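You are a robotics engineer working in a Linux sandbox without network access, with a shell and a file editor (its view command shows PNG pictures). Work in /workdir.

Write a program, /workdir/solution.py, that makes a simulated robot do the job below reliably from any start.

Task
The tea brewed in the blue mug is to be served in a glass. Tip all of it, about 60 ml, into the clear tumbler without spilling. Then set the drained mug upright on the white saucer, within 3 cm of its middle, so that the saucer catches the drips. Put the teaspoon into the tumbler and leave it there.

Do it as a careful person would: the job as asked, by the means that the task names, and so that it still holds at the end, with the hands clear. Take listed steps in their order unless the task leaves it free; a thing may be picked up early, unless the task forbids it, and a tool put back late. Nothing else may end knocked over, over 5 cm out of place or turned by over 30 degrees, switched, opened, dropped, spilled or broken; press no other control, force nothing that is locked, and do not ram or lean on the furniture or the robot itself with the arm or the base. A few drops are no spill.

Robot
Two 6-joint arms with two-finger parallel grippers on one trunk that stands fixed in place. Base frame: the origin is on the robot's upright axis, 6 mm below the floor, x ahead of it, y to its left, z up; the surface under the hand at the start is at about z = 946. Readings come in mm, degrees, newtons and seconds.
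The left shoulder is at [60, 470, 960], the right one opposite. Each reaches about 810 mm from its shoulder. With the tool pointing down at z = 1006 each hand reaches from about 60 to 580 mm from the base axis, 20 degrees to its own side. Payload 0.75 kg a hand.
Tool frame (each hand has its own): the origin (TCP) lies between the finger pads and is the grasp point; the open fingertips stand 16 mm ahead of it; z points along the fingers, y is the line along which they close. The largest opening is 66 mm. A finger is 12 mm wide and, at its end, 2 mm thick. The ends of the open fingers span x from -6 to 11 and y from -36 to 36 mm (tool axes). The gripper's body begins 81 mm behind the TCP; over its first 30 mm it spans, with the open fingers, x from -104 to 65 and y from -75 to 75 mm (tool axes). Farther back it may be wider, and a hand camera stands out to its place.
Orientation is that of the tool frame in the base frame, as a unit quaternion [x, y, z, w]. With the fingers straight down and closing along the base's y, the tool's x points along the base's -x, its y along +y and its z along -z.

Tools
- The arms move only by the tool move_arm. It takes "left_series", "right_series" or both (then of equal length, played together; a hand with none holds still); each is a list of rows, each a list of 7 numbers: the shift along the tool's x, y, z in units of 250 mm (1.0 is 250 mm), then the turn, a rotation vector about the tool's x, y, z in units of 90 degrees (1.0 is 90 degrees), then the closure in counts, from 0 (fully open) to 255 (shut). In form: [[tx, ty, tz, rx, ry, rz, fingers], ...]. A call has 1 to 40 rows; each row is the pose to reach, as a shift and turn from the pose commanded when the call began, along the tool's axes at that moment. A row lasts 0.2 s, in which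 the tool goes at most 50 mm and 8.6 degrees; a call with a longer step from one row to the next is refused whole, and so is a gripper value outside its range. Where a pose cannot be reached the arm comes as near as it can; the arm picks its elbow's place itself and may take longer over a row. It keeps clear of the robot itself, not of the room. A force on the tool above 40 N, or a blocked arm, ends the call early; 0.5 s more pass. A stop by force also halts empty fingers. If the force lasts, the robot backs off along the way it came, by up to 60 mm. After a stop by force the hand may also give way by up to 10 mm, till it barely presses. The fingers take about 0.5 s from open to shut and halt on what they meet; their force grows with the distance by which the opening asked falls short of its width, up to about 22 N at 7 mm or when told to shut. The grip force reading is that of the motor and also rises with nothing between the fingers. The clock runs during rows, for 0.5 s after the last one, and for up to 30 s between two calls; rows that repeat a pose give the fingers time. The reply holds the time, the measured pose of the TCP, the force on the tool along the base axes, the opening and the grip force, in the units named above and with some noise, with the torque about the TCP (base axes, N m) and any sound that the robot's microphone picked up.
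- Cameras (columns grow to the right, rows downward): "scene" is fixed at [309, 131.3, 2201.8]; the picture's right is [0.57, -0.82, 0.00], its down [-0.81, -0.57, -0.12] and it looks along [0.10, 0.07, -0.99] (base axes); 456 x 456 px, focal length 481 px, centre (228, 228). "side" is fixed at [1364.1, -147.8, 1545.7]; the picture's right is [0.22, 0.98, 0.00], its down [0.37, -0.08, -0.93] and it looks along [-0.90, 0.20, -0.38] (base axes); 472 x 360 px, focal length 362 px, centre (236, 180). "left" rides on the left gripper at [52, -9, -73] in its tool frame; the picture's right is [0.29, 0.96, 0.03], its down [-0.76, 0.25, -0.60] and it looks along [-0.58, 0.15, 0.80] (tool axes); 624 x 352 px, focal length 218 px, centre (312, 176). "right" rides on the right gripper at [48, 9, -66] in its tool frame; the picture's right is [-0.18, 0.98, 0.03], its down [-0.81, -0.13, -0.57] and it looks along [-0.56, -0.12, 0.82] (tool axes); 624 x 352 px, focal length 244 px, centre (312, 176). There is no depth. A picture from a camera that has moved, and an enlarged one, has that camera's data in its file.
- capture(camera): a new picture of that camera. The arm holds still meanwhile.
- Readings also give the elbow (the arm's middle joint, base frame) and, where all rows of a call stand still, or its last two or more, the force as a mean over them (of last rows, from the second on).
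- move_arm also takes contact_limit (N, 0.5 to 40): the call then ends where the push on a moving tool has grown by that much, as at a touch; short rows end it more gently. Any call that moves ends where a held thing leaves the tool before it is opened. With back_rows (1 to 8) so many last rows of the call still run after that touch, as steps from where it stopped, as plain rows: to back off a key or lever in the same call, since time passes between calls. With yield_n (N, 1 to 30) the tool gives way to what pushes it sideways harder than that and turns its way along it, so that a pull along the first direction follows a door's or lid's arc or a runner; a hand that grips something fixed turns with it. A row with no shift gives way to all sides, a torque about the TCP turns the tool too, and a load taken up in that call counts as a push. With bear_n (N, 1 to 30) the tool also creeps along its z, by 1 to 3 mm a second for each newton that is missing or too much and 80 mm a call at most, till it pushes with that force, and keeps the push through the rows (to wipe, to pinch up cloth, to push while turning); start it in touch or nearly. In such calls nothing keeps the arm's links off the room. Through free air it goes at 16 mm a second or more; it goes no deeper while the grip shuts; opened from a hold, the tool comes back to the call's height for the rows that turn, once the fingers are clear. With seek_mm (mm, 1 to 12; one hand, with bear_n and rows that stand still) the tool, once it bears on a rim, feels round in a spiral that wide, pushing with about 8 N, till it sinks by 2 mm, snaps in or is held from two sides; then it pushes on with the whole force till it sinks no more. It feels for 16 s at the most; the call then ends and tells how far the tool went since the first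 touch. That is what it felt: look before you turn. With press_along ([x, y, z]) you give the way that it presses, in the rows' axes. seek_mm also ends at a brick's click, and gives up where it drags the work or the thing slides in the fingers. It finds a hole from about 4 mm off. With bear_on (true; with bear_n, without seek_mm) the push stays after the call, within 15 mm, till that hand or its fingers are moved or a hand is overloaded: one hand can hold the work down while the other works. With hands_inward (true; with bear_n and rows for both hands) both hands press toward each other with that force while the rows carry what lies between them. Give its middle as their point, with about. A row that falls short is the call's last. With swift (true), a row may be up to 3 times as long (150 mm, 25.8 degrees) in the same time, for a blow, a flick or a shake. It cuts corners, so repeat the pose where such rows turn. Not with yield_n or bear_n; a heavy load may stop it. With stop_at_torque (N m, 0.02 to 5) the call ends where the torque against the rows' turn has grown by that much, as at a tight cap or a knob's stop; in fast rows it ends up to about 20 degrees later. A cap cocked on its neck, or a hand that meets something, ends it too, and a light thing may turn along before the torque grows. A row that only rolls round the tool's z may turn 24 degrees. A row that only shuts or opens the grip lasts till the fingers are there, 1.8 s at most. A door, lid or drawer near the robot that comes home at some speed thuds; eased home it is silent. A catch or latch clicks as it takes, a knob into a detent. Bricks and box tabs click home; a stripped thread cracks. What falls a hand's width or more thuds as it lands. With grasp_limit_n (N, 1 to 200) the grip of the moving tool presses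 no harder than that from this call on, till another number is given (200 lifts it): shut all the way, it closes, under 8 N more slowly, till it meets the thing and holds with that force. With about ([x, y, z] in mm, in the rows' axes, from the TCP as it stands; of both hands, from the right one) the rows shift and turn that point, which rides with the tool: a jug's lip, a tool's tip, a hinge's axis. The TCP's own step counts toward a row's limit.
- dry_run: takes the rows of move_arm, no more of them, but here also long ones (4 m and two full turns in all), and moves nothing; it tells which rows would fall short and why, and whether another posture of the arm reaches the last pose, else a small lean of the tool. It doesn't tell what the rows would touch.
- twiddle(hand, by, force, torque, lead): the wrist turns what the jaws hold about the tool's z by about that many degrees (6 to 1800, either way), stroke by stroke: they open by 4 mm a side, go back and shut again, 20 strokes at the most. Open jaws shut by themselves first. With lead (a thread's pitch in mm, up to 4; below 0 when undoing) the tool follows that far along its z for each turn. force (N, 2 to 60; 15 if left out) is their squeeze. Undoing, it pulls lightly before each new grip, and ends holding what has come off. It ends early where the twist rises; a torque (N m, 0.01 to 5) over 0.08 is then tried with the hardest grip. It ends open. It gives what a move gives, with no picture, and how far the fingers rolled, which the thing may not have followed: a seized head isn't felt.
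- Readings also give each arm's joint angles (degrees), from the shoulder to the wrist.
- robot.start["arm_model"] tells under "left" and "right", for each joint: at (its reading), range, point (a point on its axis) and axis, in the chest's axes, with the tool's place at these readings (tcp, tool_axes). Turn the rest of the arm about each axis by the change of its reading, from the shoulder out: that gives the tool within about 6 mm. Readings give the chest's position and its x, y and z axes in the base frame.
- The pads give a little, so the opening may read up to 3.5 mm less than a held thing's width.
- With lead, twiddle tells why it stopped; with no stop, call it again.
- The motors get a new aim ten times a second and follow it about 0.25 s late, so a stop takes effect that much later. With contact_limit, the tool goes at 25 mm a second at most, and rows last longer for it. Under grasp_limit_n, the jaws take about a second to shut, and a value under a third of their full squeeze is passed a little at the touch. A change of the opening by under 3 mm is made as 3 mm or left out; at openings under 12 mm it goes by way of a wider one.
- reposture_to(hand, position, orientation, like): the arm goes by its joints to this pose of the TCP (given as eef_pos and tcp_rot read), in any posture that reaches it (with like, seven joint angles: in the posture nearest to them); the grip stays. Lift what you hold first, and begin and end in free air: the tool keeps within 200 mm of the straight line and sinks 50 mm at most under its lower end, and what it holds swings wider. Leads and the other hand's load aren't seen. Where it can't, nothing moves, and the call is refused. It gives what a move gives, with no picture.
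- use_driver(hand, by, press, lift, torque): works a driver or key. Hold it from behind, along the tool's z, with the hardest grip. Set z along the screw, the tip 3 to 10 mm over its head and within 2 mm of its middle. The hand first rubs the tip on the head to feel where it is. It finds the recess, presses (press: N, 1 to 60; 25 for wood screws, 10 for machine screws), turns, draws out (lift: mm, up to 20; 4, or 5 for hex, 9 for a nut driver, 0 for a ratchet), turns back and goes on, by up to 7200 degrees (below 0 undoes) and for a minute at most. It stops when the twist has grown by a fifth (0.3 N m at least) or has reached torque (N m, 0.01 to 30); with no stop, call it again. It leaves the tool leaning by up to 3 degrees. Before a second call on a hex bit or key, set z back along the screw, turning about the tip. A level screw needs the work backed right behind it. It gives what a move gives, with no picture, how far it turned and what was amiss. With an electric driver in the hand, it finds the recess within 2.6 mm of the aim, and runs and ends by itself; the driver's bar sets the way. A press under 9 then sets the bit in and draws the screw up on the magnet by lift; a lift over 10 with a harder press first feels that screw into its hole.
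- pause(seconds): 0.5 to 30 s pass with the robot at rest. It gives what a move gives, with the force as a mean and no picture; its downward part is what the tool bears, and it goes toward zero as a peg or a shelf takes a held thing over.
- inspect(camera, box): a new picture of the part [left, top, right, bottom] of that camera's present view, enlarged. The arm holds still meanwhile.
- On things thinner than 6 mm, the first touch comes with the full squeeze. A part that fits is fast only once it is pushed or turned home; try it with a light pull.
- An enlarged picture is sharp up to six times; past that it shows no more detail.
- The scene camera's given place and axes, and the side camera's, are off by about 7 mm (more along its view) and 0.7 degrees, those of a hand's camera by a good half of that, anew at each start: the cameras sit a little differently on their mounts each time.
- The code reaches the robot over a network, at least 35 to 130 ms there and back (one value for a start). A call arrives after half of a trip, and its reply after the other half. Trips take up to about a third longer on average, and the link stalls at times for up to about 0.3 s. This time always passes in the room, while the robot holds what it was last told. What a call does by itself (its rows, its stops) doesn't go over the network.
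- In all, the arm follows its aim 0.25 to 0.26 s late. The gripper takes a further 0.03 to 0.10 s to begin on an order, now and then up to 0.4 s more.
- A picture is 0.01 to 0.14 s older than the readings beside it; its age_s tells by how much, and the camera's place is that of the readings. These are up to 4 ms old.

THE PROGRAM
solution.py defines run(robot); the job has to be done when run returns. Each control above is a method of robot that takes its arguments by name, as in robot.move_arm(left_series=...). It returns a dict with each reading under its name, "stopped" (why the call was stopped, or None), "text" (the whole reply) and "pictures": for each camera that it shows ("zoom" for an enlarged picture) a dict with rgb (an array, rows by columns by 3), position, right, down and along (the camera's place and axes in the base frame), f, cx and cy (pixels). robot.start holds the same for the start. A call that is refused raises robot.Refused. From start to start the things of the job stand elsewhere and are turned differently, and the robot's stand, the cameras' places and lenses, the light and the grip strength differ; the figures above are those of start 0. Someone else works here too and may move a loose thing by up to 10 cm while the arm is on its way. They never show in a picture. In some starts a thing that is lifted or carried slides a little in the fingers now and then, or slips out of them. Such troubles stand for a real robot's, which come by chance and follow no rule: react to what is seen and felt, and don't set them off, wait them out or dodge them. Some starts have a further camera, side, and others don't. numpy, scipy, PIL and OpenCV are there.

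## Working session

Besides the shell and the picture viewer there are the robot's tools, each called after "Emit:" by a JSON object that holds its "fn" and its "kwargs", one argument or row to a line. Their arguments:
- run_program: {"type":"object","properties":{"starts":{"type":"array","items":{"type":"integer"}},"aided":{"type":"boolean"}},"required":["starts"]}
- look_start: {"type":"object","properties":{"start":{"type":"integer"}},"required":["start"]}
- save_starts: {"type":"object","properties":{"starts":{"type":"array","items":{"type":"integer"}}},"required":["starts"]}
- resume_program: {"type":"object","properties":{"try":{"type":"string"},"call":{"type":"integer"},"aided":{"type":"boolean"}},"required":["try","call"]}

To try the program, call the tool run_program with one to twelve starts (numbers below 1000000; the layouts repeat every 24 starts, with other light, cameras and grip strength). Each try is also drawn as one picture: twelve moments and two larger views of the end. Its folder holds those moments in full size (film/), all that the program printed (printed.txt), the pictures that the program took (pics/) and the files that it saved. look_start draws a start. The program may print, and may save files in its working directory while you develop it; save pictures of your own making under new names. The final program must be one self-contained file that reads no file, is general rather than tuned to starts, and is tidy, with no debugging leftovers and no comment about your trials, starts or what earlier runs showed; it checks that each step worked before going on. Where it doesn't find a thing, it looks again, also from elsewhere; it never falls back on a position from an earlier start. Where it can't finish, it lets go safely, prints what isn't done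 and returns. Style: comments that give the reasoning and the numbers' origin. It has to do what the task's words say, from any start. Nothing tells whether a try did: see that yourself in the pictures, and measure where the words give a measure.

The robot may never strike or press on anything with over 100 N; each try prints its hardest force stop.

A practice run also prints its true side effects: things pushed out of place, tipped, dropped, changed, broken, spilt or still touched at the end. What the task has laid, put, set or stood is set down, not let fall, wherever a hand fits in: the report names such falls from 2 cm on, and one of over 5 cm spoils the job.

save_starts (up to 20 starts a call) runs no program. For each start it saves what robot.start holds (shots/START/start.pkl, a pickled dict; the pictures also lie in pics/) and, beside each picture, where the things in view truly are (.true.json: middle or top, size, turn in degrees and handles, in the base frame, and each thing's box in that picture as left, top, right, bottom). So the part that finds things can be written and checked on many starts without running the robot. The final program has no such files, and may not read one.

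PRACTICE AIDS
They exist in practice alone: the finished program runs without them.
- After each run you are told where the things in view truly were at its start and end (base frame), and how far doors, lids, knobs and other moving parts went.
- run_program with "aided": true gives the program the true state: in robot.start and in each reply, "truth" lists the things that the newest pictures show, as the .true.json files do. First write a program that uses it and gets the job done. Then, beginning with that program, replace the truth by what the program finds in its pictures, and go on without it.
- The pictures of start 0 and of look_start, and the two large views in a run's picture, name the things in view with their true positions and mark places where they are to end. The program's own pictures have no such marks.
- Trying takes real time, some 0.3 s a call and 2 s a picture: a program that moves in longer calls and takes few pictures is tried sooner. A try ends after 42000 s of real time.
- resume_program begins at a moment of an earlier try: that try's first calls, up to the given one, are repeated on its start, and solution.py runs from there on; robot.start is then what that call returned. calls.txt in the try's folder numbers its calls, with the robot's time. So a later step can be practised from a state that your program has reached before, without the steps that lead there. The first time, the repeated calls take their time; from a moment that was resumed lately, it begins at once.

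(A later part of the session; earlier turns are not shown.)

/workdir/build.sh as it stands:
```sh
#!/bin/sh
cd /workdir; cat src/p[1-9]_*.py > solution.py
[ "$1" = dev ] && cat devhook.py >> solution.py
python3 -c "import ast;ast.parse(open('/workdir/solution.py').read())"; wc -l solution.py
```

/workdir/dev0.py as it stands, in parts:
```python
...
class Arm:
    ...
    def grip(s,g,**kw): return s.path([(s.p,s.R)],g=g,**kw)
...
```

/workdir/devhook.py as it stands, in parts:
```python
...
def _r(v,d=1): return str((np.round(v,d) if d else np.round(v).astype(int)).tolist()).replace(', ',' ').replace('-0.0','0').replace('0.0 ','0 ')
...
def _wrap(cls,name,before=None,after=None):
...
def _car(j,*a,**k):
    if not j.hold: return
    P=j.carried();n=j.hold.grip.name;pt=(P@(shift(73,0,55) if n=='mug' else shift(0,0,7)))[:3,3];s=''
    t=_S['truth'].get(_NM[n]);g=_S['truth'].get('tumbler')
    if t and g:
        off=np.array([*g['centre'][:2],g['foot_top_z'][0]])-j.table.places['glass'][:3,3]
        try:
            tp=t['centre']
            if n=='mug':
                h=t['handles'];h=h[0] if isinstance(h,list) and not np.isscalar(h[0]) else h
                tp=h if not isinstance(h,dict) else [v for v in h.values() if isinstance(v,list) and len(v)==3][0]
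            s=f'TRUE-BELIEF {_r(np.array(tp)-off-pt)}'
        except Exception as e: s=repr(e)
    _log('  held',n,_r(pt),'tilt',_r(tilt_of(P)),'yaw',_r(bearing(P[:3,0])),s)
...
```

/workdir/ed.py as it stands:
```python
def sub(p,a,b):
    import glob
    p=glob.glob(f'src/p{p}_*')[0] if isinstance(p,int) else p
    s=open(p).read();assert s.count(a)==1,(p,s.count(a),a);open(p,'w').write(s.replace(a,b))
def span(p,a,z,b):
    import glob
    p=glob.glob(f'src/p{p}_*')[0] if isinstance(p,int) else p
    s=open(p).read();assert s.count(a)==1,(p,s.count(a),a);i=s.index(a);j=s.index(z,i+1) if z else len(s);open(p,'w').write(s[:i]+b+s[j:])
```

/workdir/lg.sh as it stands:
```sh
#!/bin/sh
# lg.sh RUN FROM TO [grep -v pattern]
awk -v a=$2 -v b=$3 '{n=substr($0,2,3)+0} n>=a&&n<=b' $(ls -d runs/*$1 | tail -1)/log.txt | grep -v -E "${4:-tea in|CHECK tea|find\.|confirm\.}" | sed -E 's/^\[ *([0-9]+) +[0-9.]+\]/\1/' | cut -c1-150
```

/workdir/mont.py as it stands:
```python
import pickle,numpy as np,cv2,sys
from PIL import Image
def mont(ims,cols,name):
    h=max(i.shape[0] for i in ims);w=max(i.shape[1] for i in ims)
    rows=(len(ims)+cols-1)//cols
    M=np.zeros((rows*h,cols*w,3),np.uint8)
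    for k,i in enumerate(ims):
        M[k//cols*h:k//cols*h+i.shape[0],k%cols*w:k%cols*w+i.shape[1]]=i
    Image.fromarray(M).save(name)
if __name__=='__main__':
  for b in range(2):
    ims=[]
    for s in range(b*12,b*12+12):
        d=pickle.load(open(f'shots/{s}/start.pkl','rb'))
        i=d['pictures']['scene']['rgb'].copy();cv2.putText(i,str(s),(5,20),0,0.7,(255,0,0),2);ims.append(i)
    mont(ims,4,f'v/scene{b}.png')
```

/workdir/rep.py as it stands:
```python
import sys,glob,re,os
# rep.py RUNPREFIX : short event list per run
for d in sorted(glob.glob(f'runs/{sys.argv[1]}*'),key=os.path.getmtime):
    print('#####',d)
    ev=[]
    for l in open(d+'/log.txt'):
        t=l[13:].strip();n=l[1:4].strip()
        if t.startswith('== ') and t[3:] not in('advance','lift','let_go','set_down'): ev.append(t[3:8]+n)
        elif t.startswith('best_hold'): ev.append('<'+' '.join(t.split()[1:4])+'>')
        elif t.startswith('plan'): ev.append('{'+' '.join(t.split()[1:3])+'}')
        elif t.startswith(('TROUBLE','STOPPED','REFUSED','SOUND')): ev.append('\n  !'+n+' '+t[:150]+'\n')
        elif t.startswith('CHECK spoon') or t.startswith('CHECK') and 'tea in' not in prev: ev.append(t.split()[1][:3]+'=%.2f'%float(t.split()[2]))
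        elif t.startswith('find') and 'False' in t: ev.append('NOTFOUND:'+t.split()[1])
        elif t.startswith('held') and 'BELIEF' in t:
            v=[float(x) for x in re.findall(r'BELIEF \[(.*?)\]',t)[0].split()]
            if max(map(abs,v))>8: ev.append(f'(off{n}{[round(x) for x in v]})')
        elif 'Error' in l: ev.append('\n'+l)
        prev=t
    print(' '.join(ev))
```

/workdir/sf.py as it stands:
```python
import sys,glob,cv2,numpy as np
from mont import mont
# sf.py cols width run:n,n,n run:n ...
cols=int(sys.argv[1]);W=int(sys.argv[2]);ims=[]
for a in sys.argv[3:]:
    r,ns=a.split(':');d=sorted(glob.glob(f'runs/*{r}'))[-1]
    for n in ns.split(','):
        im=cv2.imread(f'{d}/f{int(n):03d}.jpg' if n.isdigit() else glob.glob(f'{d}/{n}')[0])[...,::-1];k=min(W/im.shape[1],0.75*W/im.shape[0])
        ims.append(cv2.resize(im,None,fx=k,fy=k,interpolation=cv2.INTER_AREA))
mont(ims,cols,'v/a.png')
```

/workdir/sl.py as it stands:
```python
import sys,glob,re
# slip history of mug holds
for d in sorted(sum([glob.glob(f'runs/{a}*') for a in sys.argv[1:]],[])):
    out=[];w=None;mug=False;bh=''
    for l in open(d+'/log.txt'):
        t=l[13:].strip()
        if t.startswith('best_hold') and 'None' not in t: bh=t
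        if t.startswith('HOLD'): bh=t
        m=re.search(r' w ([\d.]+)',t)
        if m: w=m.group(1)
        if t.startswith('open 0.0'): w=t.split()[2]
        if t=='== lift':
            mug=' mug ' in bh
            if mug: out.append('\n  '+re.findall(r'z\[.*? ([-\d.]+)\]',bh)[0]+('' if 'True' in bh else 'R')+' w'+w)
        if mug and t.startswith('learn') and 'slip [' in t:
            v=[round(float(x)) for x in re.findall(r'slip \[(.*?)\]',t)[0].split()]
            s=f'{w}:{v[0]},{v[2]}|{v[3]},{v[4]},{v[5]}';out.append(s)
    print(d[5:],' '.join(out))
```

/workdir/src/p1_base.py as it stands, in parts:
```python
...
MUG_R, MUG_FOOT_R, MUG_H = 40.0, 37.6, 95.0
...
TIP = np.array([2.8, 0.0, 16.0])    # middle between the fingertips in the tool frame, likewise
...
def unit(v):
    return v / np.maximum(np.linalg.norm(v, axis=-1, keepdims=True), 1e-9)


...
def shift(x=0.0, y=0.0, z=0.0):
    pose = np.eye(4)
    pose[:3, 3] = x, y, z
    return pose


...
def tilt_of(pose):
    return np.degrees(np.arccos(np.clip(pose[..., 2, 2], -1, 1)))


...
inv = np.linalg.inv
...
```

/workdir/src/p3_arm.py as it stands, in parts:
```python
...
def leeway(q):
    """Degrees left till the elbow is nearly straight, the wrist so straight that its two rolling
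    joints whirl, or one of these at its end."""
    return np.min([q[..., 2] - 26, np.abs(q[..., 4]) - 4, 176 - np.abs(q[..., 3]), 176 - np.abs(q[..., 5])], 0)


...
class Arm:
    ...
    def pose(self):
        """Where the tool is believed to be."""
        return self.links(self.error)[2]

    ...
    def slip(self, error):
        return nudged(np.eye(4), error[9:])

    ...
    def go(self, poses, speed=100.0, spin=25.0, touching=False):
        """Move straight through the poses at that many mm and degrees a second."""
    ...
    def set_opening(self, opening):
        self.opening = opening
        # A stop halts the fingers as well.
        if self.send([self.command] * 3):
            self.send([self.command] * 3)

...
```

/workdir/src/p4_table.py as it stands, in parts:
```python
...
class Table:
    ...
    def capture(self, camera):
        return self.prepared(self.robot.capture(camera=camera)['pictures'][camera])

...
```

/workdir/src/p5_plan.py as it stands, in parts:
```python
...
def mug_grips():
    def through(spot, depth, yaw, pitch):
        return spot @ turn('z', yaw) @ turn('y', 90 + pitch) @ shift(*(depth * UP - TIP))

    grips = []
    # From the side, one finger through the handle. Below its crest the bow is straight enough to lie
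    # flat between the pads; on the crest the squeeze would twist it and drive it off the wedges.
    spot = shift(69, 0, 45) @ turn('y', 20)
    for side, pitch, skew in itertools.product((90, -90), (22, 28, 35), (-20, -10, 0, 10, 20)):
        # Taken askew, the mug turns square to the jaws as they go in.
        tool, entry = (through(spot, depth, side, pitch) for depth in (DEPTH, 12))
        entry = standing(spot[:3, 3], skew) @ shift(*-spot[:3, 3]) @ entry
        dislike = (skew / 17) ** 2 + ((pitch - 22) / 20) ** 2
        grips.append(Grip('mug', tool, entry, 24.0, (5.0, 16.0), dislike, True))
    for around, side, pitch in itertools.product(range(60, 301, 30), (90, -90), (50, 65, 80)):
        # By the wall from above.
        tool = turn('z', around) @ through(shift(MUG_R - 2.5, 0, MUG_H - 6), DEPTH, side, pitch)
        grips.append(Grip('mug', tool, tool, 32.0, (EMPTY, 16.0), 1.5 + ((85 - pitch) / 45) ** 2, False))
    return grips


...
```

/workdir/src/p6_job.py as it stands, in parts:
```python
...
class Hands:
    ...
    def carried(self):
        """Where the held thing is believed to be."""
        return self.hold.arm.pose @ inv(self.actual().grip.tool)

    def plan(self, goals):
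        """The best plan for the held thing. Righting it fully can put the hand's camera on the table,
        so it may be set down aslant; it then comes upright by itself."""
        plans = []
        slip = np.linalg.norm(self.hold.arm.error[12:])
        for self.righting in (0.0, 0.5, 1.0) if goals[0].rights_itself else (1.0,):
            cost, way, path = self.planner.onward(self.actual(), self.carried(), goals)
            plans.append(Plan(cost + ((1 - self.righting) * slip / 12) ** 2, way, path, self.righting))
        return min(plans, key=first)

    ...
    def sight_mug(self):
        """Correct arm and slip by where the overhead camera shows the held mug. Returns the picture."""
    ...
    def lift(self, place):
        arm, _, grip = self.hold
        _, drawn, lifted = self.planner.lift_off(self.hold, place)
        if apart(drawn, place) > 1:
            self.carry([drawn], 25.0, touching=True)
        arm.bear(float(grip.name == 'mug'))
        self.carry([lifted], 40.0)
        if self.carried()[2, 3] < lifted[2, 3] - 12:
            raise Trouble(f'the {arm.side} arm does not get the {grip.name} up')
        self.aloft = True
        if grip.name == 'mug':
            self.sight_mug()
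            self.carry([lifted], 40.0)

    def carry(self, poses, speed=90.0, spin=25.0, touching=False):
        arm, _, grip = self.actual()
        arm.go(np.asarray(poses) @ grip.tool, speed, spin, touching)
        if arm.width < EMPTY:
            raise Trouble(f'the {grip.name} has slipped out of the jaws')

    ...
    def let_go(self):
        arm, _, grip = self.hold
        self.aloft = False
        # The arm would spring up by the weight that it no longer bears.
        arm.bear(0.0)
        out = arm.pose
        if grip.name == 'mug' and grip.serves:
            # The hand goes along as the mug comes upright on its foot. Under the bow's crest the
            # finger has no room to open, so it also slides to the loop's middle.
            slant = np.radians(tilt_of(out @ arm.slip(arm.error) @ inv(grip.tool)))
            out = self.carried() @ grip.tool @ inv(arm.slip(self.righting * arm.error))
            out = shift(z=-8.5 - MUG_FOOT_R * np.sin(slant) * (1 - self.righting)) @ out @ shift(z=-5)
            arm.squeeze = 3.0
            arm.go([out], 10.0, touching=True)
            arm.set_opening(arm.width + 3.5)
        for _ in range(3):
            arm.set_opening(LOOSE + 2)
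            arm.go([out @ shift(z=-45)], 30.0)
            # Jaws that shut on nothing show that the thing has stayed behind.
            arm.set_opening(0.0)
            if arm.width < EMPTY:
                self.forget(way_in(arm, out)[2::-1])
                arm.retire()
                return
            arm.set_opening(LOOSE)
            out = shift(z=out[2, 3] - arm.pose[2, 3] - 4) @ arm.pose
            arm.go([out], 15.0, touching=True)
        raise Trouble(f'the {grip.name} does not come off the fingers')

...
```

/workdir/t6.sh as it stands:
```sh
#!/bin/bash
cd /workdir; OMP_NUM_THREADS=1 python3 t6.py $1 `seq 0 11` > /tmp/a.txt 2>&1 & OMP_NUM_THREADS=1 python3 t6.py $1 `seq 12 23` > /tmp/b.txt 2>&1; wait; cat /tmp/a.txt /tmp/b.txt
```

```bash
cd /workdir && python3 - <<'E'
from ed import *
sub(3,"176 - np.abs(q[..., 3]), 176 - np.abs(q[..., 5])","174 - np.abs(q[..., 3]), 174 - np.abs(q[..., 5])")
span(6,"            # The hand goes along as the mug comes upright","            arm.squeeze = 3.0",'''            # With the grip eased, the hand goes along as the mug comes upright on its foot.
            slant = np.radians(tilt_of(out @ arm.slip(arm.error) @ inv(grip.tool)))
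            out = self.carried() @ grip.tool @ inv(arm.slip(self.righting * arm.error))
            out = shift(z=-MUG_FOOT_R * np.sin(slant)) @ out
''')
sub(6,"            arm.go([out], 10.0, touching=True)\n            arm.set_opening(arm.width + 3.5)\n","            arm.go([out], 10.0, touching=True)\n")
sub(6,"            self.sight_mug()\n            self.carry([lifted], 40.0)\n","            self.sight_mug()\n")
sub(6,"for self.righting in (0.0, 0.5, 1.0) if goals[0].rights_itself else (1.0,):","# On its edge the mug would fall over from 38 degrees on.\n        least = max(1 - 26 / max(slip, 1), 0)\n        for self.righting in np.linspace(least, 1, 3) if goals[0].rights_itself and slip > 3 else (1.0,):")
sub('devhook.py',"            s=f'TRUE-BELIEF {_r(np.array(tp)-off-pt)}'\n","""            if n=='mug': A=j.hold.arm;pt=(A.pose@A.slip(A.error)@inv(j.hold.grip.tool)@shift(73,0,55))[:3,3]
            s=f'TRUE-BELIEF {_r(np.array(tp)-off-pt)}'
            if n=='spoon': s+=f" TIP {_r(np.array(tp)+70*unit(np.subtract(tp,t['handles'][0]))-off-(P@shift(70,0,7))[:3,3],0)}"
""")
open('devhook.py','a').write('''def _hv(h,arm):
    p=arm.robot.capture(camera=arm.side)['pictures'][arm.side];cv2.imwrite(f"s{_S['n']:03d}.jpg",p['rgb'][...,::-1],[1,95])
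    _pk.dump(dict(f=p['f'],mount=arm.mount,tool=arm.pose,grip=h.hold.grip.tool,places=dict(h.table.places),truth=dict(_S['truth']),width=arm.width),open(f"s{_S['n']:03d}.pkl",'wb'))
_wrap(Hands,'sight_fingers',_hv)
''')
E
./t6.sh mug
```

```text
0 o1 | l+1 x-40 z(-0.32,0.56) X 3.1 d25 ASIDE [500. 400.] -90 1.0 | l+1 x67 z(-0.16,0.88) 0.9 d0 >2 0.5 >1 0.3 3s
1 o0 | r+1 x67 z(-0.20,0.82) 2.6 d25 ASIDE [340. 160.] -90 1.9 | l+1 x67 z(-0.16,0.88) 0.8 d0 >1 0.5 >1 0.3 3s
2 o0 | r+1 x65 z(-0.34,0.77) 5.5 d100 >1 1.9 >1 0.4 1s
3 o0 | l+1 x67 z(-0.20,0.82) 5.7 d25 >1 0.4 >1 0.4 1s
4 o0 | l+1 x-38 z(0.00,0.64) X 3.2 d25 ASIDE [420. 600.] -60 1.1 | l+1 x67 z(-0.16,0.88) 0.8 d0 >1 0.4 >1 0.3 3s
5 o0 | r+1 x69 z(-0.00,0.90) 1.5 d25 >1 0.7 >1 0.4 0s
6 o1 | r+1 x65 z(-0.31,0.84) 1.2 d0 >1 0.4 >1 0.3 1s
7 o0 | r+1 x67 z(-0.20,0.82) 6.8 d75 >1 0.8 >1 0.3 1s
8 o1 | r+1 x65 z(-0.34,0.77) 2.3 d55 >1 0.7 >1 0.4 1s
9 o2 | r+1 x67 z(-0.20,0.82) 3.5 d40 ASIDE [380. 120.] -90 2.3 | l+1 x67 z(-0.20,0.82) 2.3 d0 >1 1.9 >1 1.8 5s
10 o1 | r+1 x69 z(-0.00,0.90) 1.5 d25 >1 0.5 >1 0.3 1s
11 o0 | l+1 x67 z(-0.16,0.88) 2.1 d75 >1 0.5 >1 0.4 0s
12 o0 | r+1 x67 z(-0.20,0.82) 7.8 d25 ASIDE [500.   0.] -120 7.2 | l+1 x68 z(-0.05,0.84) 4.0 d25 >1 3.1 ASIDE [420.   0.] -120 0.9 | r+1 x67 z(-0.16,0.88) 0.7 d0 >1 0.3 6s
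13 o1 | r+1 x69 z(-0.00,0.90) 1.6 d25 >1 0.6 >1 0.3 0s
14 o2 | l+1 x67 z(-0.16,0.88) 0.9 d25 >1 0.5 >1 0.4 1s
15 o1 | l+1 x71 z(0.15,0.88) 3.3 d55 >1 0.5 >1 0.4 2s
16 o1 | r+1 x69 z(-0.00,0.90) 4.6 d100 >1 2.2 >2 0.4 2s
17 o0 | l+1 x71 z(0.15,0.88) 3.0 d55 >1 0.5 >1 0.4 1s
18 o0 | l+1 x71 z(0.15,0.88) 3.8 d50 >1 0.5 >1 0.3 1s
19 o0 | r+1 x65 z(-0.31,0.84) 1.3 d25 >1 0.5 >2 0.4 1s
20 o0 | r+1 x65 z(-0.34,0.77) 9.1 d55 ASIDE [500.   0.] -120 7.3 | l+1 x67 z(-0.16,0.88) 3.9 d25 >1 3.4 ASIDE [460.   0.] -120 1.3 | r+1 x67 z(-0.16,0.88) 0.7 d0 >1 0.3 5s
21 o0 | r+1 x65 z(-0.34,0.77) 2.8 d25 ASIDE [340. 160.] -90 2.0 | l+1 x67 z(-0.16,0.88) 0.9 d0 >1 0.5 >1 0.3 3s
22 o2 | r+1 x65 z(-0.34,0.77) 1.4 d0 >1 0.6 >1 0.4 1s
23 o0 | r+1 x65 z(-0.34,0.77) 1.5 d25 >1 0.6 >2 0.5 1s
```

```bash
cd /workdir && python3 - <<'E'
from ed import *
sub(5,"(22, 28, 35)","(23, 29, 35, 41)")
sub(5,"((pitch - 22) / 20) ** 2","((pitch - 23) / 20) ** 2")
E
./t6.sh mug | cut -c1-110
```

```text
0 o1 | l+1 x-40 z(-0.32,0.56) X 2.9 d25 ASIDE [500. 400.] -90 0.8 | l+1 x67 z(-0.17,0.87) 0.8 d0 >2 0.5 >1 0.3
1 o0 | r+1 x67 z(-0.20,0.82) 2.4 d25 ASIDE [340. 160.] -90 1.8 | l+1 x67 z(-0.17,0.87) 0.7 d0 >1 0.4 >1 0.3 3s
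2 o0 | r+1 x65 z(-0.34,0.77) 5.4 d100 >1 1.9 >1 0.4 2s
3 o0 | l+1 x68 z(-0.09,0.78) 2.3 d25 >1 0.5 >1 0.5 1s
4 o0 | l+1 x66 z(-0.22,0.75) 2.2 d25 >1 0.5 >1 0.4 1s
5 o0 | r+1 x69 z(-0.01,0.89) 1.4 d25 >1 0.7 >1 0.4 0s
6 o1 | r+1 x65 z(-0.32,0.83) 1.0 d0 >1 0.4 >1 0.3 1s
7 o0 | r+1 x66 z(-0.22,0.75) 3.8 d100 >1 1.5 >1 0.4 2s
8 o1 | r+1 x65 z(-0.34,0.77) 2.2 d55 >1 0.7 >1 0.4 1s
9 o2 | r+1 x67 z(-0.20,0.82) 3.4 d40 ASIDE [380. 120.] -90 2.3 | l+1 x67 z(-0.17,0.87) 2.0 d0 >1 1.8 >1 1.6 6s
10 o1 | r+1 x69 z(-0.01,0.89) 1.4 d25 >1 0.4 >1 0.3 1s
11 o0 | l+1 x67 z(-0.17,0.87) 2.2 d75 >1 0.6 >1 0.3 0s
12 o0 | r+1 x67 z(-0.20,0.82) 7.6 d25 ASIDE [500.   0.] -120 7.2 | l+1 x68 z(-0.05,0.84) 3.9 d25 >1 3.1 ASIDE 
13 o1 | r+1 x69 z(-0.01,0.89) 1.6 d25 >1 0.6 >1 0.3 0s
14 o2 | l+1 x67 z(-0.17,0.87) 0.7 d25 >1 0.5 >1 0.4 1s
15 o1 | l+1 x71 z(0.14,0.88) 3.2 d55 >1 0.4 >1 0.4 2s
16 o1 | r+1 x69 z(-0.01,0.89) 4.6 d100 >1 2.4 >2 0.4 2s
17 o0 | l+1 x71 z(0.14,0.88) 3.0 d55 >1 0.5 >1 0.3 0s
18 o0 | l+1 x71 z(0.14,0.88) 3.9 d75 >1 0.4 >1 0.3 2s
19 o0 | r+1 x65 z(-0.32,0.83) 1.2 d25 >1 0.5 >2 0.4 1s
20 o0 | r+1 x66 z(-0.22,0.75) 8.7 d50 ASIDE [500.   0.] -120 7.2 | l+1 x68 z(-0.05,0.84) 3.9 d25 >1 3.1 ASIDE 
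21 o0 | r+1 x67 z(-0.17,0.87) 2.6 d25 ASIDE [340. 160.] -90 2.0 | l+1 x67 z(-0.17,0.87) 0.7 d0 >1 0.4 >1 0.3 3
22 o2 | r+1 x65 z(-0.34,0.77) 1.3 d0 >1 0.6 >1 0.4 1s
23 o0 | r+1 x65 z(-0.34,0.77) 1.4 d25 >1 0.6 >2 0.5 1s
```

```bash
cd /workdir && ./build.sh dev
```

```text
1856 solution.py
```

Emit:
{"fn": "run_program", "kwargs": {
  "starts": [3,7,8,20,4,16],
  "aided": true
}}

```text
start 3: the program ran to its end; ended at 185 s after 164 calls; force stops 0; side effects: none; picture: runs/025_start3/film.png
truly, at the start (base frame, mm): blue mug middle [598.0, 223.0, 993.0], turned -79.0 degrees; tumbler middle [585.0, 419.0, 992.0], turned 170.0 degrees; saucer middle [442.0, 167.0, 956.0], turned 92.0 degrees; teaspoon middle [569.0, 626.0, 953.0], turned 167.0 degrees; bamboo trivet middle [529.0, -150.0, 950.0], turned -40.0 degrees
truly, at the end (base frame, mm): blue mug middle [443.0, 145.0, 999.0], turned -88.0 degrees; tumbler middle [585.0, 419.0, 992.0], turned 170.0 degrees; saucer middle [442.0, 167.0, 956.0], turned 92.0 degrees; teaspoon middle [589.0, 405.0, 1013.0], turned 131.0 degrees; bamboo trivet middle [529.0, -150.0, 950.0], turned -40.0 degrees
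truly, parts that move: near cable flap turns from 0 (shut) to 100 (open) degrees: -0 at the start, -0 to -0 on the way, -0 at the end; far cable flap turns from 0 (shut) to 100 (open) degrees: -0 at the start, -0 to -0 on the way, -0 at the end
Trouble: the left arm stopped in row 7 (left hand): the held thing left the tool; the commanded pose is now the measured one
Done.
clock 184.5 calls 164

start 7: the program ran to its end; ended at 222 s after 197 calls; force stops 0; side effects: none; picture: runs/025_start7/film.png
truly, at the start (base frame, mm): blue mug middle [613.0, -10.0, 980.0], turned -94.0 degrees; tumbler middle [477.0, 93.0, 979.0], turned 96.0 degrees; saucer middle [490.0, -40.0, 943.0], turned -17.0 degrees; teaspoon middle [518.0, 240.0, 940.0], turned 141.0 degrees; bamboo trivet middle [469.0, -358.0, 937.0], turned -118.0 degrees
truly, at the end (base frame, mm): blue mug middle [492.0, -55.0, 987.0], turned -78.0 degrees; tumbler middle [477.0, 93.0, 979.0], turned 96.0 degrees; saucer middle [490.0, -40.0, 943.0], turned -17.0 degrees; teaspoon middle [479.0, 80.0, 1000.0], turned 99.0 degrees; bamboo trivet middle [469.0, -358.0, 937.0], turned -118.0 degrees
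truly, parts that move: near cable flap turns from 0 (shut) to 100 (open) degrees: -0 at the start, -0 to -0 on the way, -0 at the end; far cable flap turns from 0 (shut) to 100 (open) degrees: -0 at the start, -0 to -0 on the way, -0 at the end
Trouble: the spoon is no longer where it was
Done.
clock 221.3 calls 197

start 8: the program ran to its end; ended at 194 s after 159 calls; force stops 0; side effects: none; picture: runs/025_start8/film.png
truly, at the start (base frame, mm): blue mug middle [639.0, -29.0, 984.0], turned -105.0 degrees; tumbler middle [523.0, 36.0, 983.0], turned 124.0 degrees; saucer middle [529.0, -292.0, 947.0], turned -76.0 degrees; teaspoon middle [428.0, 158.0, 944.0], turned -179.0 degrees; bamboo trivet middle [494.0, -536.0, 940.0], turned -108.0 degrees; milk jug middle [680.0, 528.0, 987.0], turned 79.0 degrees
truly, at the end (base frame, mm): blue mug middle [517.0, -310.0, 990.0], turned -118.0 degrees; tumbler middle [523.0, 36.0, 983.0], turned 124.0 degrees; saucer middle [529.0, -292.0, 947.0], turned -76.0 degrees; teaspoon middle [536.0, 34.0, 1004.0], turned 166.0 degrees; bamboo trivet middle [494.0, -536.0, 940.0], turned -108.0 degrees; milk jug middle [680.0, 528.0, 987.0], turned 79.0 degrees
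truly, parts that move: near cable flap turns from 0 (shut) to 100 (open) degrees: -0 at the start, -0 to -0 on the way, -0 at the end; far cable flap turns from 0 (shut) to 100 (open) degrees: -0 at the start, -0 to -0 on the way, -0 at the end
Trouble: the left arm stopped in row 6 (left hand): the held thing left the tool; the commanded pose is now the measured one
Done.
clock 193.9 calls 159

start 20: the program ran to its end; ended at 300 s after 255 calls; force stops 0; side effects: none; picture: runs/025_start20/film.png
truly, at the start (base frame, mm): blue mug middle [710.0, -170.0, 996.0], turned -91.0 degrees; tumbler middle [586.0, 66.0, 995.0], turned 12.0 degrees; saucer middle [538.0, -181.0, 959.0], turned 162.0 degrees; teaspoon middle [445.0, 119.0, 956.0], turned -15.0 degrees; bamboo trivet middle [470.0, -477.0, 953.0], turned -100.0 degrees; milk jug middle [614.0, 542.0, 999.0], turned 76.0 degrees; sugar bowl lid middle [723.0, 479.0, 1025.0], turned -138.0 degrees
truly, at the end (base frame, mm): blue mug middle [529.0, -194.0, 1003.0], turned -117.0 degrees; tumbler middle [586.0, 66.0, 995.0], turned 12.0 degrees; saucer middle [538.0, -181.0, 959.0], turned 162.0 degrees; teaspoon middle [596.0, 57.0, 1016.0], turned 147.0 degrees; bamboo trivet middle [470.0, -477.0, 953.0], turned -100.0 degrees; milk jug middle [614.0, 542.0, 999.0], turned 76.0 degrees
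truly, parts that move: near cable flap turns from 0 (shut) to 100 (open) degrees: -0 at the start, -0 to -0 on the way, -0 at the end; far cable flap turns from 0 (shut) to 100 (open) degrees: -0 at the start, -0 to -0 on the way, -0 at the end
Done.
clock 299.7 calls 255

start 4: the program ran to its end; ended at 211 s after 181 calls; force stops 0; side effects: none; picture: runs/025_start4/film.png
truly, at the start (base frame, mm): blue mug middle [671.0, 583.0, 994.0], turned -58.0 degrees; tumbler middle [492.0, 705.0, 993.0], turned 11.0 degrees; saucer middle [569.0, 471.0, 957.0], turned 127.0 degrees; teaspoon middle [343.0, 845.0, 954.0], turned -82.0 degrees
truly, at the end (base frame, mm): blue mug middle [579.0, 471.0, 1000.0], turned -52.0 degrees; tumbler middle [492.0, 705.0, 993.0], turned 11.0 degrees; saucer middle [570.0, 478.0, 957.0], turned 132.0 degrees; teaspoon middle [499.0, 694.0, 1014.0], turned 126.0 degrees
truly, parts that move: near cable flap turns from 0 (shut) to 100 (open) degrees: -0 at the start, -0 to -0 on the way, -0 at the end; far cable flap turns from 0 (shut) to 100 (open) degrees: -0 at the start, -0 to -0 on the way, -0 at the end
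Trouble: the spoon is no longer where it was
Trouble: the left arm stopped in row 9 (left hand): the held thing left the tool; the commanded pose is now the measured one
Done.
clock 210.2 calls 181

start 16: the program ran to its end; ended at 236 s after 191 calls; force stops 0; side effects: none; picture: runs/025_start16/film.png
truly, at the start (base frame, mm): blue mug middle [731.0, -163.0, 988.0], turned -79.0 degrees; tumbler middle [593.0, 21.0, 987.0], turned -5.0 degrees; saucer middle [444.0, 6.0, 951.0], turned 2.0 degrees; teaspoon middle [524.0, 209.0, 948.0], turned 103.0 degrees; bamboo trivet middle [520.0, -404.0, 945.0], turned -53.0 degrees
truly, at the end (base frame, mm): blue mug middle [444.0, -11.0, 994.0], turned -86.0 degrees; tumbler middle [593.0, 21.0, 987.0], turned -5.0 degrees; saucer middle [444.0, 6.0, 951.0], turned 2.0 degrees; teaspoon middle [598.0, 10.0, 1008.0], turned 115.0 degrees; bamboo trivet middle [520.0, -404.0, 945.0], turned -53.0 degrees
truly, parts that move: near cable flap turns from 0 (shut) to 100 (open) degrees: -0 at the start, -0 to -0 on the way, -0 at the end; far cable flap turns from 0 (shut) to 100 (open) degrees: -0 at the start, -0 to -0 on the way, -0 at the end
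Trouble: the left hand does not see the spoon where it should be
Done.
clock 235.3 calls 191
```

```bash
cd /workdir && python3 rep.py 025 | cut -c1-420 | grep -v "^ *$" | head -50; python3 sl.py 025
```

```text
##### runs/025_start3
surve0 <2.26 left 1> take6 (off28[23, 8, -3]) (off29[6, 2, -10]) {1.14 1.0} (off31[10, 7, -6]) pour31 (off32[10, 7, -6]) (off35[7, -2, -10]) (off36[3, 1, -12]) (off38[1, -1, -11]) (off39[1, 1, -11]) (off42[0, -10, -6]) (off44[6, 7, -8]) (off45[2, 2, -10]) tea=0.39 {0.28 1.0} (off47[1, 2, -12]) stand47 (off48[1, 3, -11]) (off49[1, 2, -10]) (off51[1, 1, -10]) (off52[1, 1, -10]) surve66 <4.86 left 1> <1.66 left 1> take7
  !102 STOPPED move_arm stopped in row 7 (left hand): the held thing left the tool; the commanded pose is now the measured one
  !103 TROUBLE in carry the left arm stopped in row 7 (left hand): the held thing left the tool; the commanded pose is now the measured one
 recov103 surve107 <4.6 left 1> <5.53 left 1> take113 {3.67 1.0} {7.76 1.0} (off143[-8, 2, 0]) put_i143 (off146[-9, 6, -2]) (off148[-10, 6, -1]) (off150[-10, 6, -2]) (off152[-9, 7, 0]) surve159 spo=0.67 leave164
##### runs/025_start8
surve0 <1.89 right 1> take6 (off26[10, -2, 0]) (off27[14, 0, 0]) {1.52 1.0} pour30 tea=0.31 {0.88 0.5} stand46 surve65 <3.47 left 1> <1.57 left 1> take71 
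  !98 STOPPED move_arm stopped in row 6 (left hand): the held thing left the tool; the commanded pose is now the measured one
  !99 TROUBLE in carry the left arm stopped in row 6 (left hand): the held thing left the tool; the commanded pose is now the measured one
 recov99 surve103 <4.47 left 1> <1.58 left 1> take109 {3.21 1.0} {1.87 1.0} put_i138 surve154 spo=0.62 leave159
##### runs/025_start4
surve0 <2.26 left 1> take6 (off26[12, 12, -1]) (off27[12, 12, -1]) {0.49 1.0} (off29[11, 13, -3]) pour29 (off30[11, 13, -4]) (off31[11, 13, -4]) (off33[11, 14, 1]) (off34[11, 11, -3]) (off36[10, 12, -2]) (off37[10, 11, -4]) (off40[11, 10, -5]) (off42[13, 17, -12]) (off43[1, 14, -17]) tea=-0.04 {0.61 0.5} (off45[3, 15, -18]) stand45 (off46[3, 16, -18]) (off47[0, 13, -18]) (off49[0, 13, -18]) (off50[0, 12, -18]) surve6
  !81 TROUBLE in confirm the spoon is no longer where it was
 surve85 <5.33 left 1> <1.68 left 1> take91 {inf 1.0} {1.58 1.0} put_a118 
  !119 STOPPED move_arm stopped in row 9 (left hand): the held thing left the tool; the commanded pose is now the measured one
  !120 TROUBLE in carry the left arm stopped in row 9 (left hand): the held thing left the tool; the commanded pose is now the measured one
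 recov120 surve124 <3.93 left 1> <1.58 left 1> take130 {2.15 1.0} put_i160 (off167[-9, 6, -4]) (off169[-9, 4, -6]) surve176 spo=0.70 leave181
##### runs/025_start16
surve0 <2.88 right 1> take6 {3.69 1.0} {5.53 0.0} (off31[2, -12, -12]) pour31 (off32[2, -12, -12]) (off33[-2, 2, -9]) (off35[0, -2, -10]) tea=0.24 {1.51 0.0} stand47 surve66 <7.89 left 1> <6.6 left 1> take72 
  !83 TROUBLE in take the left hand does not see the spoon where it should be
 surve87 <17.91 left 1> <6.85 left 1> take93 {38.38 1.0} {7.46 1.0} put_a120 surve136 <4.57 left 1> <7.48 left 1> take142 {3.97 1.0} {7.01 1.0} put_i170 surve186 spo=0.60 leave191
##### runs/025_start7
surve0 <5.23 right 1> <4.63 right 1> take6 (off28[13, -1, 0]) (off29[15, 0, 1]) {1.03 1.0} pour32 tea=0.33 {0.28 1.0} stand48 surve69 <6.86 left 1> <1.39 left 1> take75 {inf 1.0} {1.26 1.0} put_a103 surve119 <1.05 left 1> take125 
  !136 TROUBLE in confirm the spoon is no longer where it was
 surve140 <1.67 left 1> take146 {1.6 1.0} put_i176 surve192 spo=0.60 leave197
##### runs/025_start20
surve0 <inf None> <9.0 right 1> take6 (off27[10, 4, 2]) {18.96 1.0} {7.38 0.5} put_a28 (off29[1, -9, 2]) surve46 <4.19 left 1> <8.08 left 1> take52 (off74[19, -6, -3]) {3.21 1.0} {7.29 0.5} pour77 tea=0.32 {inf 0.0} {9.66 0.5} put_a91 (off92[9, 16, -9]) (off93[-3, 8, -14]) surve106 <16.51 right 1> <1.71 left 1> take112 (off132[10, 11, 2]) {inf 0.0} {1.24 0.5} put_a133 surve149 <0.59 right 1> take155 {0.43 0.5} stand1
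025_start16 
  -0.46 w7.8 7.6:-1,1|3,5,-1 7.6:-1,0|3,6,0 7.3:0,1|2,8,0 7.3:0,1|2,8,0 7.3:-1,0|3,11,-3 7.3:0,0|3,8,-2 7.3:0,0|4,7,-1
025_start20 
  -0.54 w9.5 8.1:-1,2|4,2,-5 8.1:-2,2|3,6,-4 
  -0.54 w10.4 9.5:-1,4|3,7,-6 9.5:-2,5|2,6,-7 9.5:-1,5|1,6,-7 9.5:-2,5|1,6,-6 9.5:-2,6|0,6,-7 9.0:-4,11|3,9,-9 
  -0.54 w9.8 8.7:-1,2|3,7,-5 8.7:-2,3|3,5,-6 
  -0.46 w8.1 8.1:0,0|-2,2,0 8.1:-1,0|-2,2,-1 8.1:-1,0|-2,2,-1
025_start3 
  -0.62 w11.4 8.8:-4,6|3,16,-12 8.8:-4,10|3,15,-11 8.8:-5,13|4,14,-10 8.8:-5,13|4,14,-10 8.1:-4,14|5,12,-8 8.1:-4,15|6,12,-8 8.1:-4,15|6,12,-8
025_start4 
  -0.62 w11.4 9.1:0,0|5,4,-2 9.1:-1,0|5,6,-3 8.8:-2,2|6,12,-7 8.1:-3,2|9,13,-7 8.1:-3,3|9,12,-6
025_start7 
  -0.62 w10.2 9.1:-1,2|3,9,-4 9.1:-1,3|3,9,-4 9.0:0,4|1,12,-7 9.0:0,4|1,12,-8 9.0:0,4|0,11,-8 9.0:0,4|0,11,-8 9.0:0,4|0,12,-8
025_start8 
  -0.54 w9.1 8.0:-1,2|0,11,-4 8.0:-2,3|0,13,-5 8.0:-1,4|-1,14,-6 7.8:-1,4|-2,14,-6 7.8:-1,4|-2,14,-7 7.6:-2,4|0,17,-7 7.1:-2,4|1,19,-6
```

```bash
cd /workdir && ./lg.sh 025_start4 21 34 | grep -v -E "held" | cut -c1-135;  python3 sf.py 4 480 025_start4:14,16,18,22 025_start3:14,16,18,22; cp v/a.png v/b.png; python3 - <<'E'
import glob,cv2
from mont import mont
ims=[]
for d in sorted(glob.glob('runs/025_*')):
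    for f in sorted(glob.glob(d+'/s*.jpg'))[:2]:
        im=cv2.imread(f)[...,::-1];im=cv2.resize((255*(im/255.)**.75).astype('u1'),None,fx=.64,fy=.64,interpolation=cv2.INTER_AREA);cv2.putText(im,f[9:],(2,12),0,.45,(255,255,255),1);ims.append(im)
mont(ims,4,'v/a.png')
E
grep -h TIP runs/025_*/log.txt | grep -v "tilt 0\|tilt 1\.\|tilt 2\." | sed 's/.*BELIEF//' | awk 'NR%3==0' | tr '\n' ';'
```

```text
21  move l 1 at [684 526 1006] off [0.6 -0.2 0.8 0.1 -0.3 0.5] q [-6 31 69 49 48 -38] w 24.6 
22    TRUTH blue mug [674, 583, 994] -53 0 [947, 1042] [[706, 540, 1002]]
22  move l 5 at [700 538 990] off [0.4 -1.1 0.6 0 -0.3 0.2] q [-4 35 65 49 47 -37] w 24.4 
23    TRUTH blue mug [676, 584, 994] -50 0 [947, 1042] [[711, 543, 1002]]
23  move l 5 at [707 544 983] off [0.4 -1.8 1.0 0.3 -0.6 -0.1] q [-3 36 64 49 45 -36] w 16.2 T
24    TRUTH blue mug [678, 585, 995] -50 1 [946, 1045] [[712, 544, 1005]]
24  open 0.0 11.4
25 == lift
26    TRUTH blue mug [658, 584, 1029] -56 14 [967, 1092] [[688, 542, 1047]]
26  move l 7 at [684 539 1028] off [1.7 -0.8 0.7 -0.6 -1.0 0.4] q [-4 29 67 46 48 -34] w 9.1 
27   fit 14 lift.sight_mug v0.65 s0.40 blue [0.2 0.1 -0.8 -0.3 0.2 0.0]
27 plan 0.49 1.0 (1, '[534 638 1121]')
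28    TRUTH blue mug [658, 583, 1029] -56 14 [966, 1091] [[688, 541, 1046]]
29    TRUTH blue mug [559, 596, 1027] -48 14 [964, 1090] [[594, 559, 1045]]
29  move l 6 at [590 556 1028] off [0.1 -0.7 0.9 -0.6 -0.9 0.3] q [-4 14 91 55 49 -50] w 9.1 
29 == pour
30    TRUTH blue mug [558, 596, 1027] -48 14 [964, 1090] [[594, 559, 1044]]
30  move l 1 at [590 556 1028] off [-0.2 -0.7 0.7 -0.6 -0.9 0.4] q [-4 14 92 55 49 -50] w 9.1 
31   fit 16 pour.sight_mug v0.61 s0.40 blue [0.1 -0.1 -1.3 -0.6 1.2 -0.4]
33    TRUTH blue mug [547, 620, 1088] -41 56 [1007, 1169] [[569, 605, 1136]]
33  move l 16 at [570 592 1115] off [-0.3 0 2.5 0 -0.5 0.4] q [14 0 94 -5 32 -20] w 9.1 
34   fit 18 pour.sight_mug v0.70 s0.68 blue [0.3 -0.3 0.1 -2.5 -0.8 -0.9]
34   learn left d [0.6 1.0 3.5 -0.9 -0.8 0.6] res [0 -0.4 1.5 -2.1 3.0 2.1] slip [-0.4 0 -0.1 4.9 4.4 -2.2] sc 6.6
 [-3.4 5.5 4.3] TIP [-2 8 5]; [-3.1 4.5 4.5] TIP [-3 6 5]; [-3.4 0.4 -2.9] TIP [-3 0 -3]; [-2.3 2.2 -1.9] TIP [0 1 -3]; [-9.3 5.7 -1.5] TIP [-19 1 -1]; [-9.0 7.0 -0.5] TIP [-16 5 0]; [-7.9 6.1 -5.1] TIP [-17 30 -4]; [-9.1 4.0 -5.6] TIP [-22 22 -9]; [-2.1 -0.3 2.3] TIP [-2 -3 2]; [-0.1 0.6 3.0] TIP [2 0 3]; [-4.4 -0.5 -1.9] TIP [-6 0 -2]; [-6.2 1.1 -2.2] TIP [-9 3 -1];
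```

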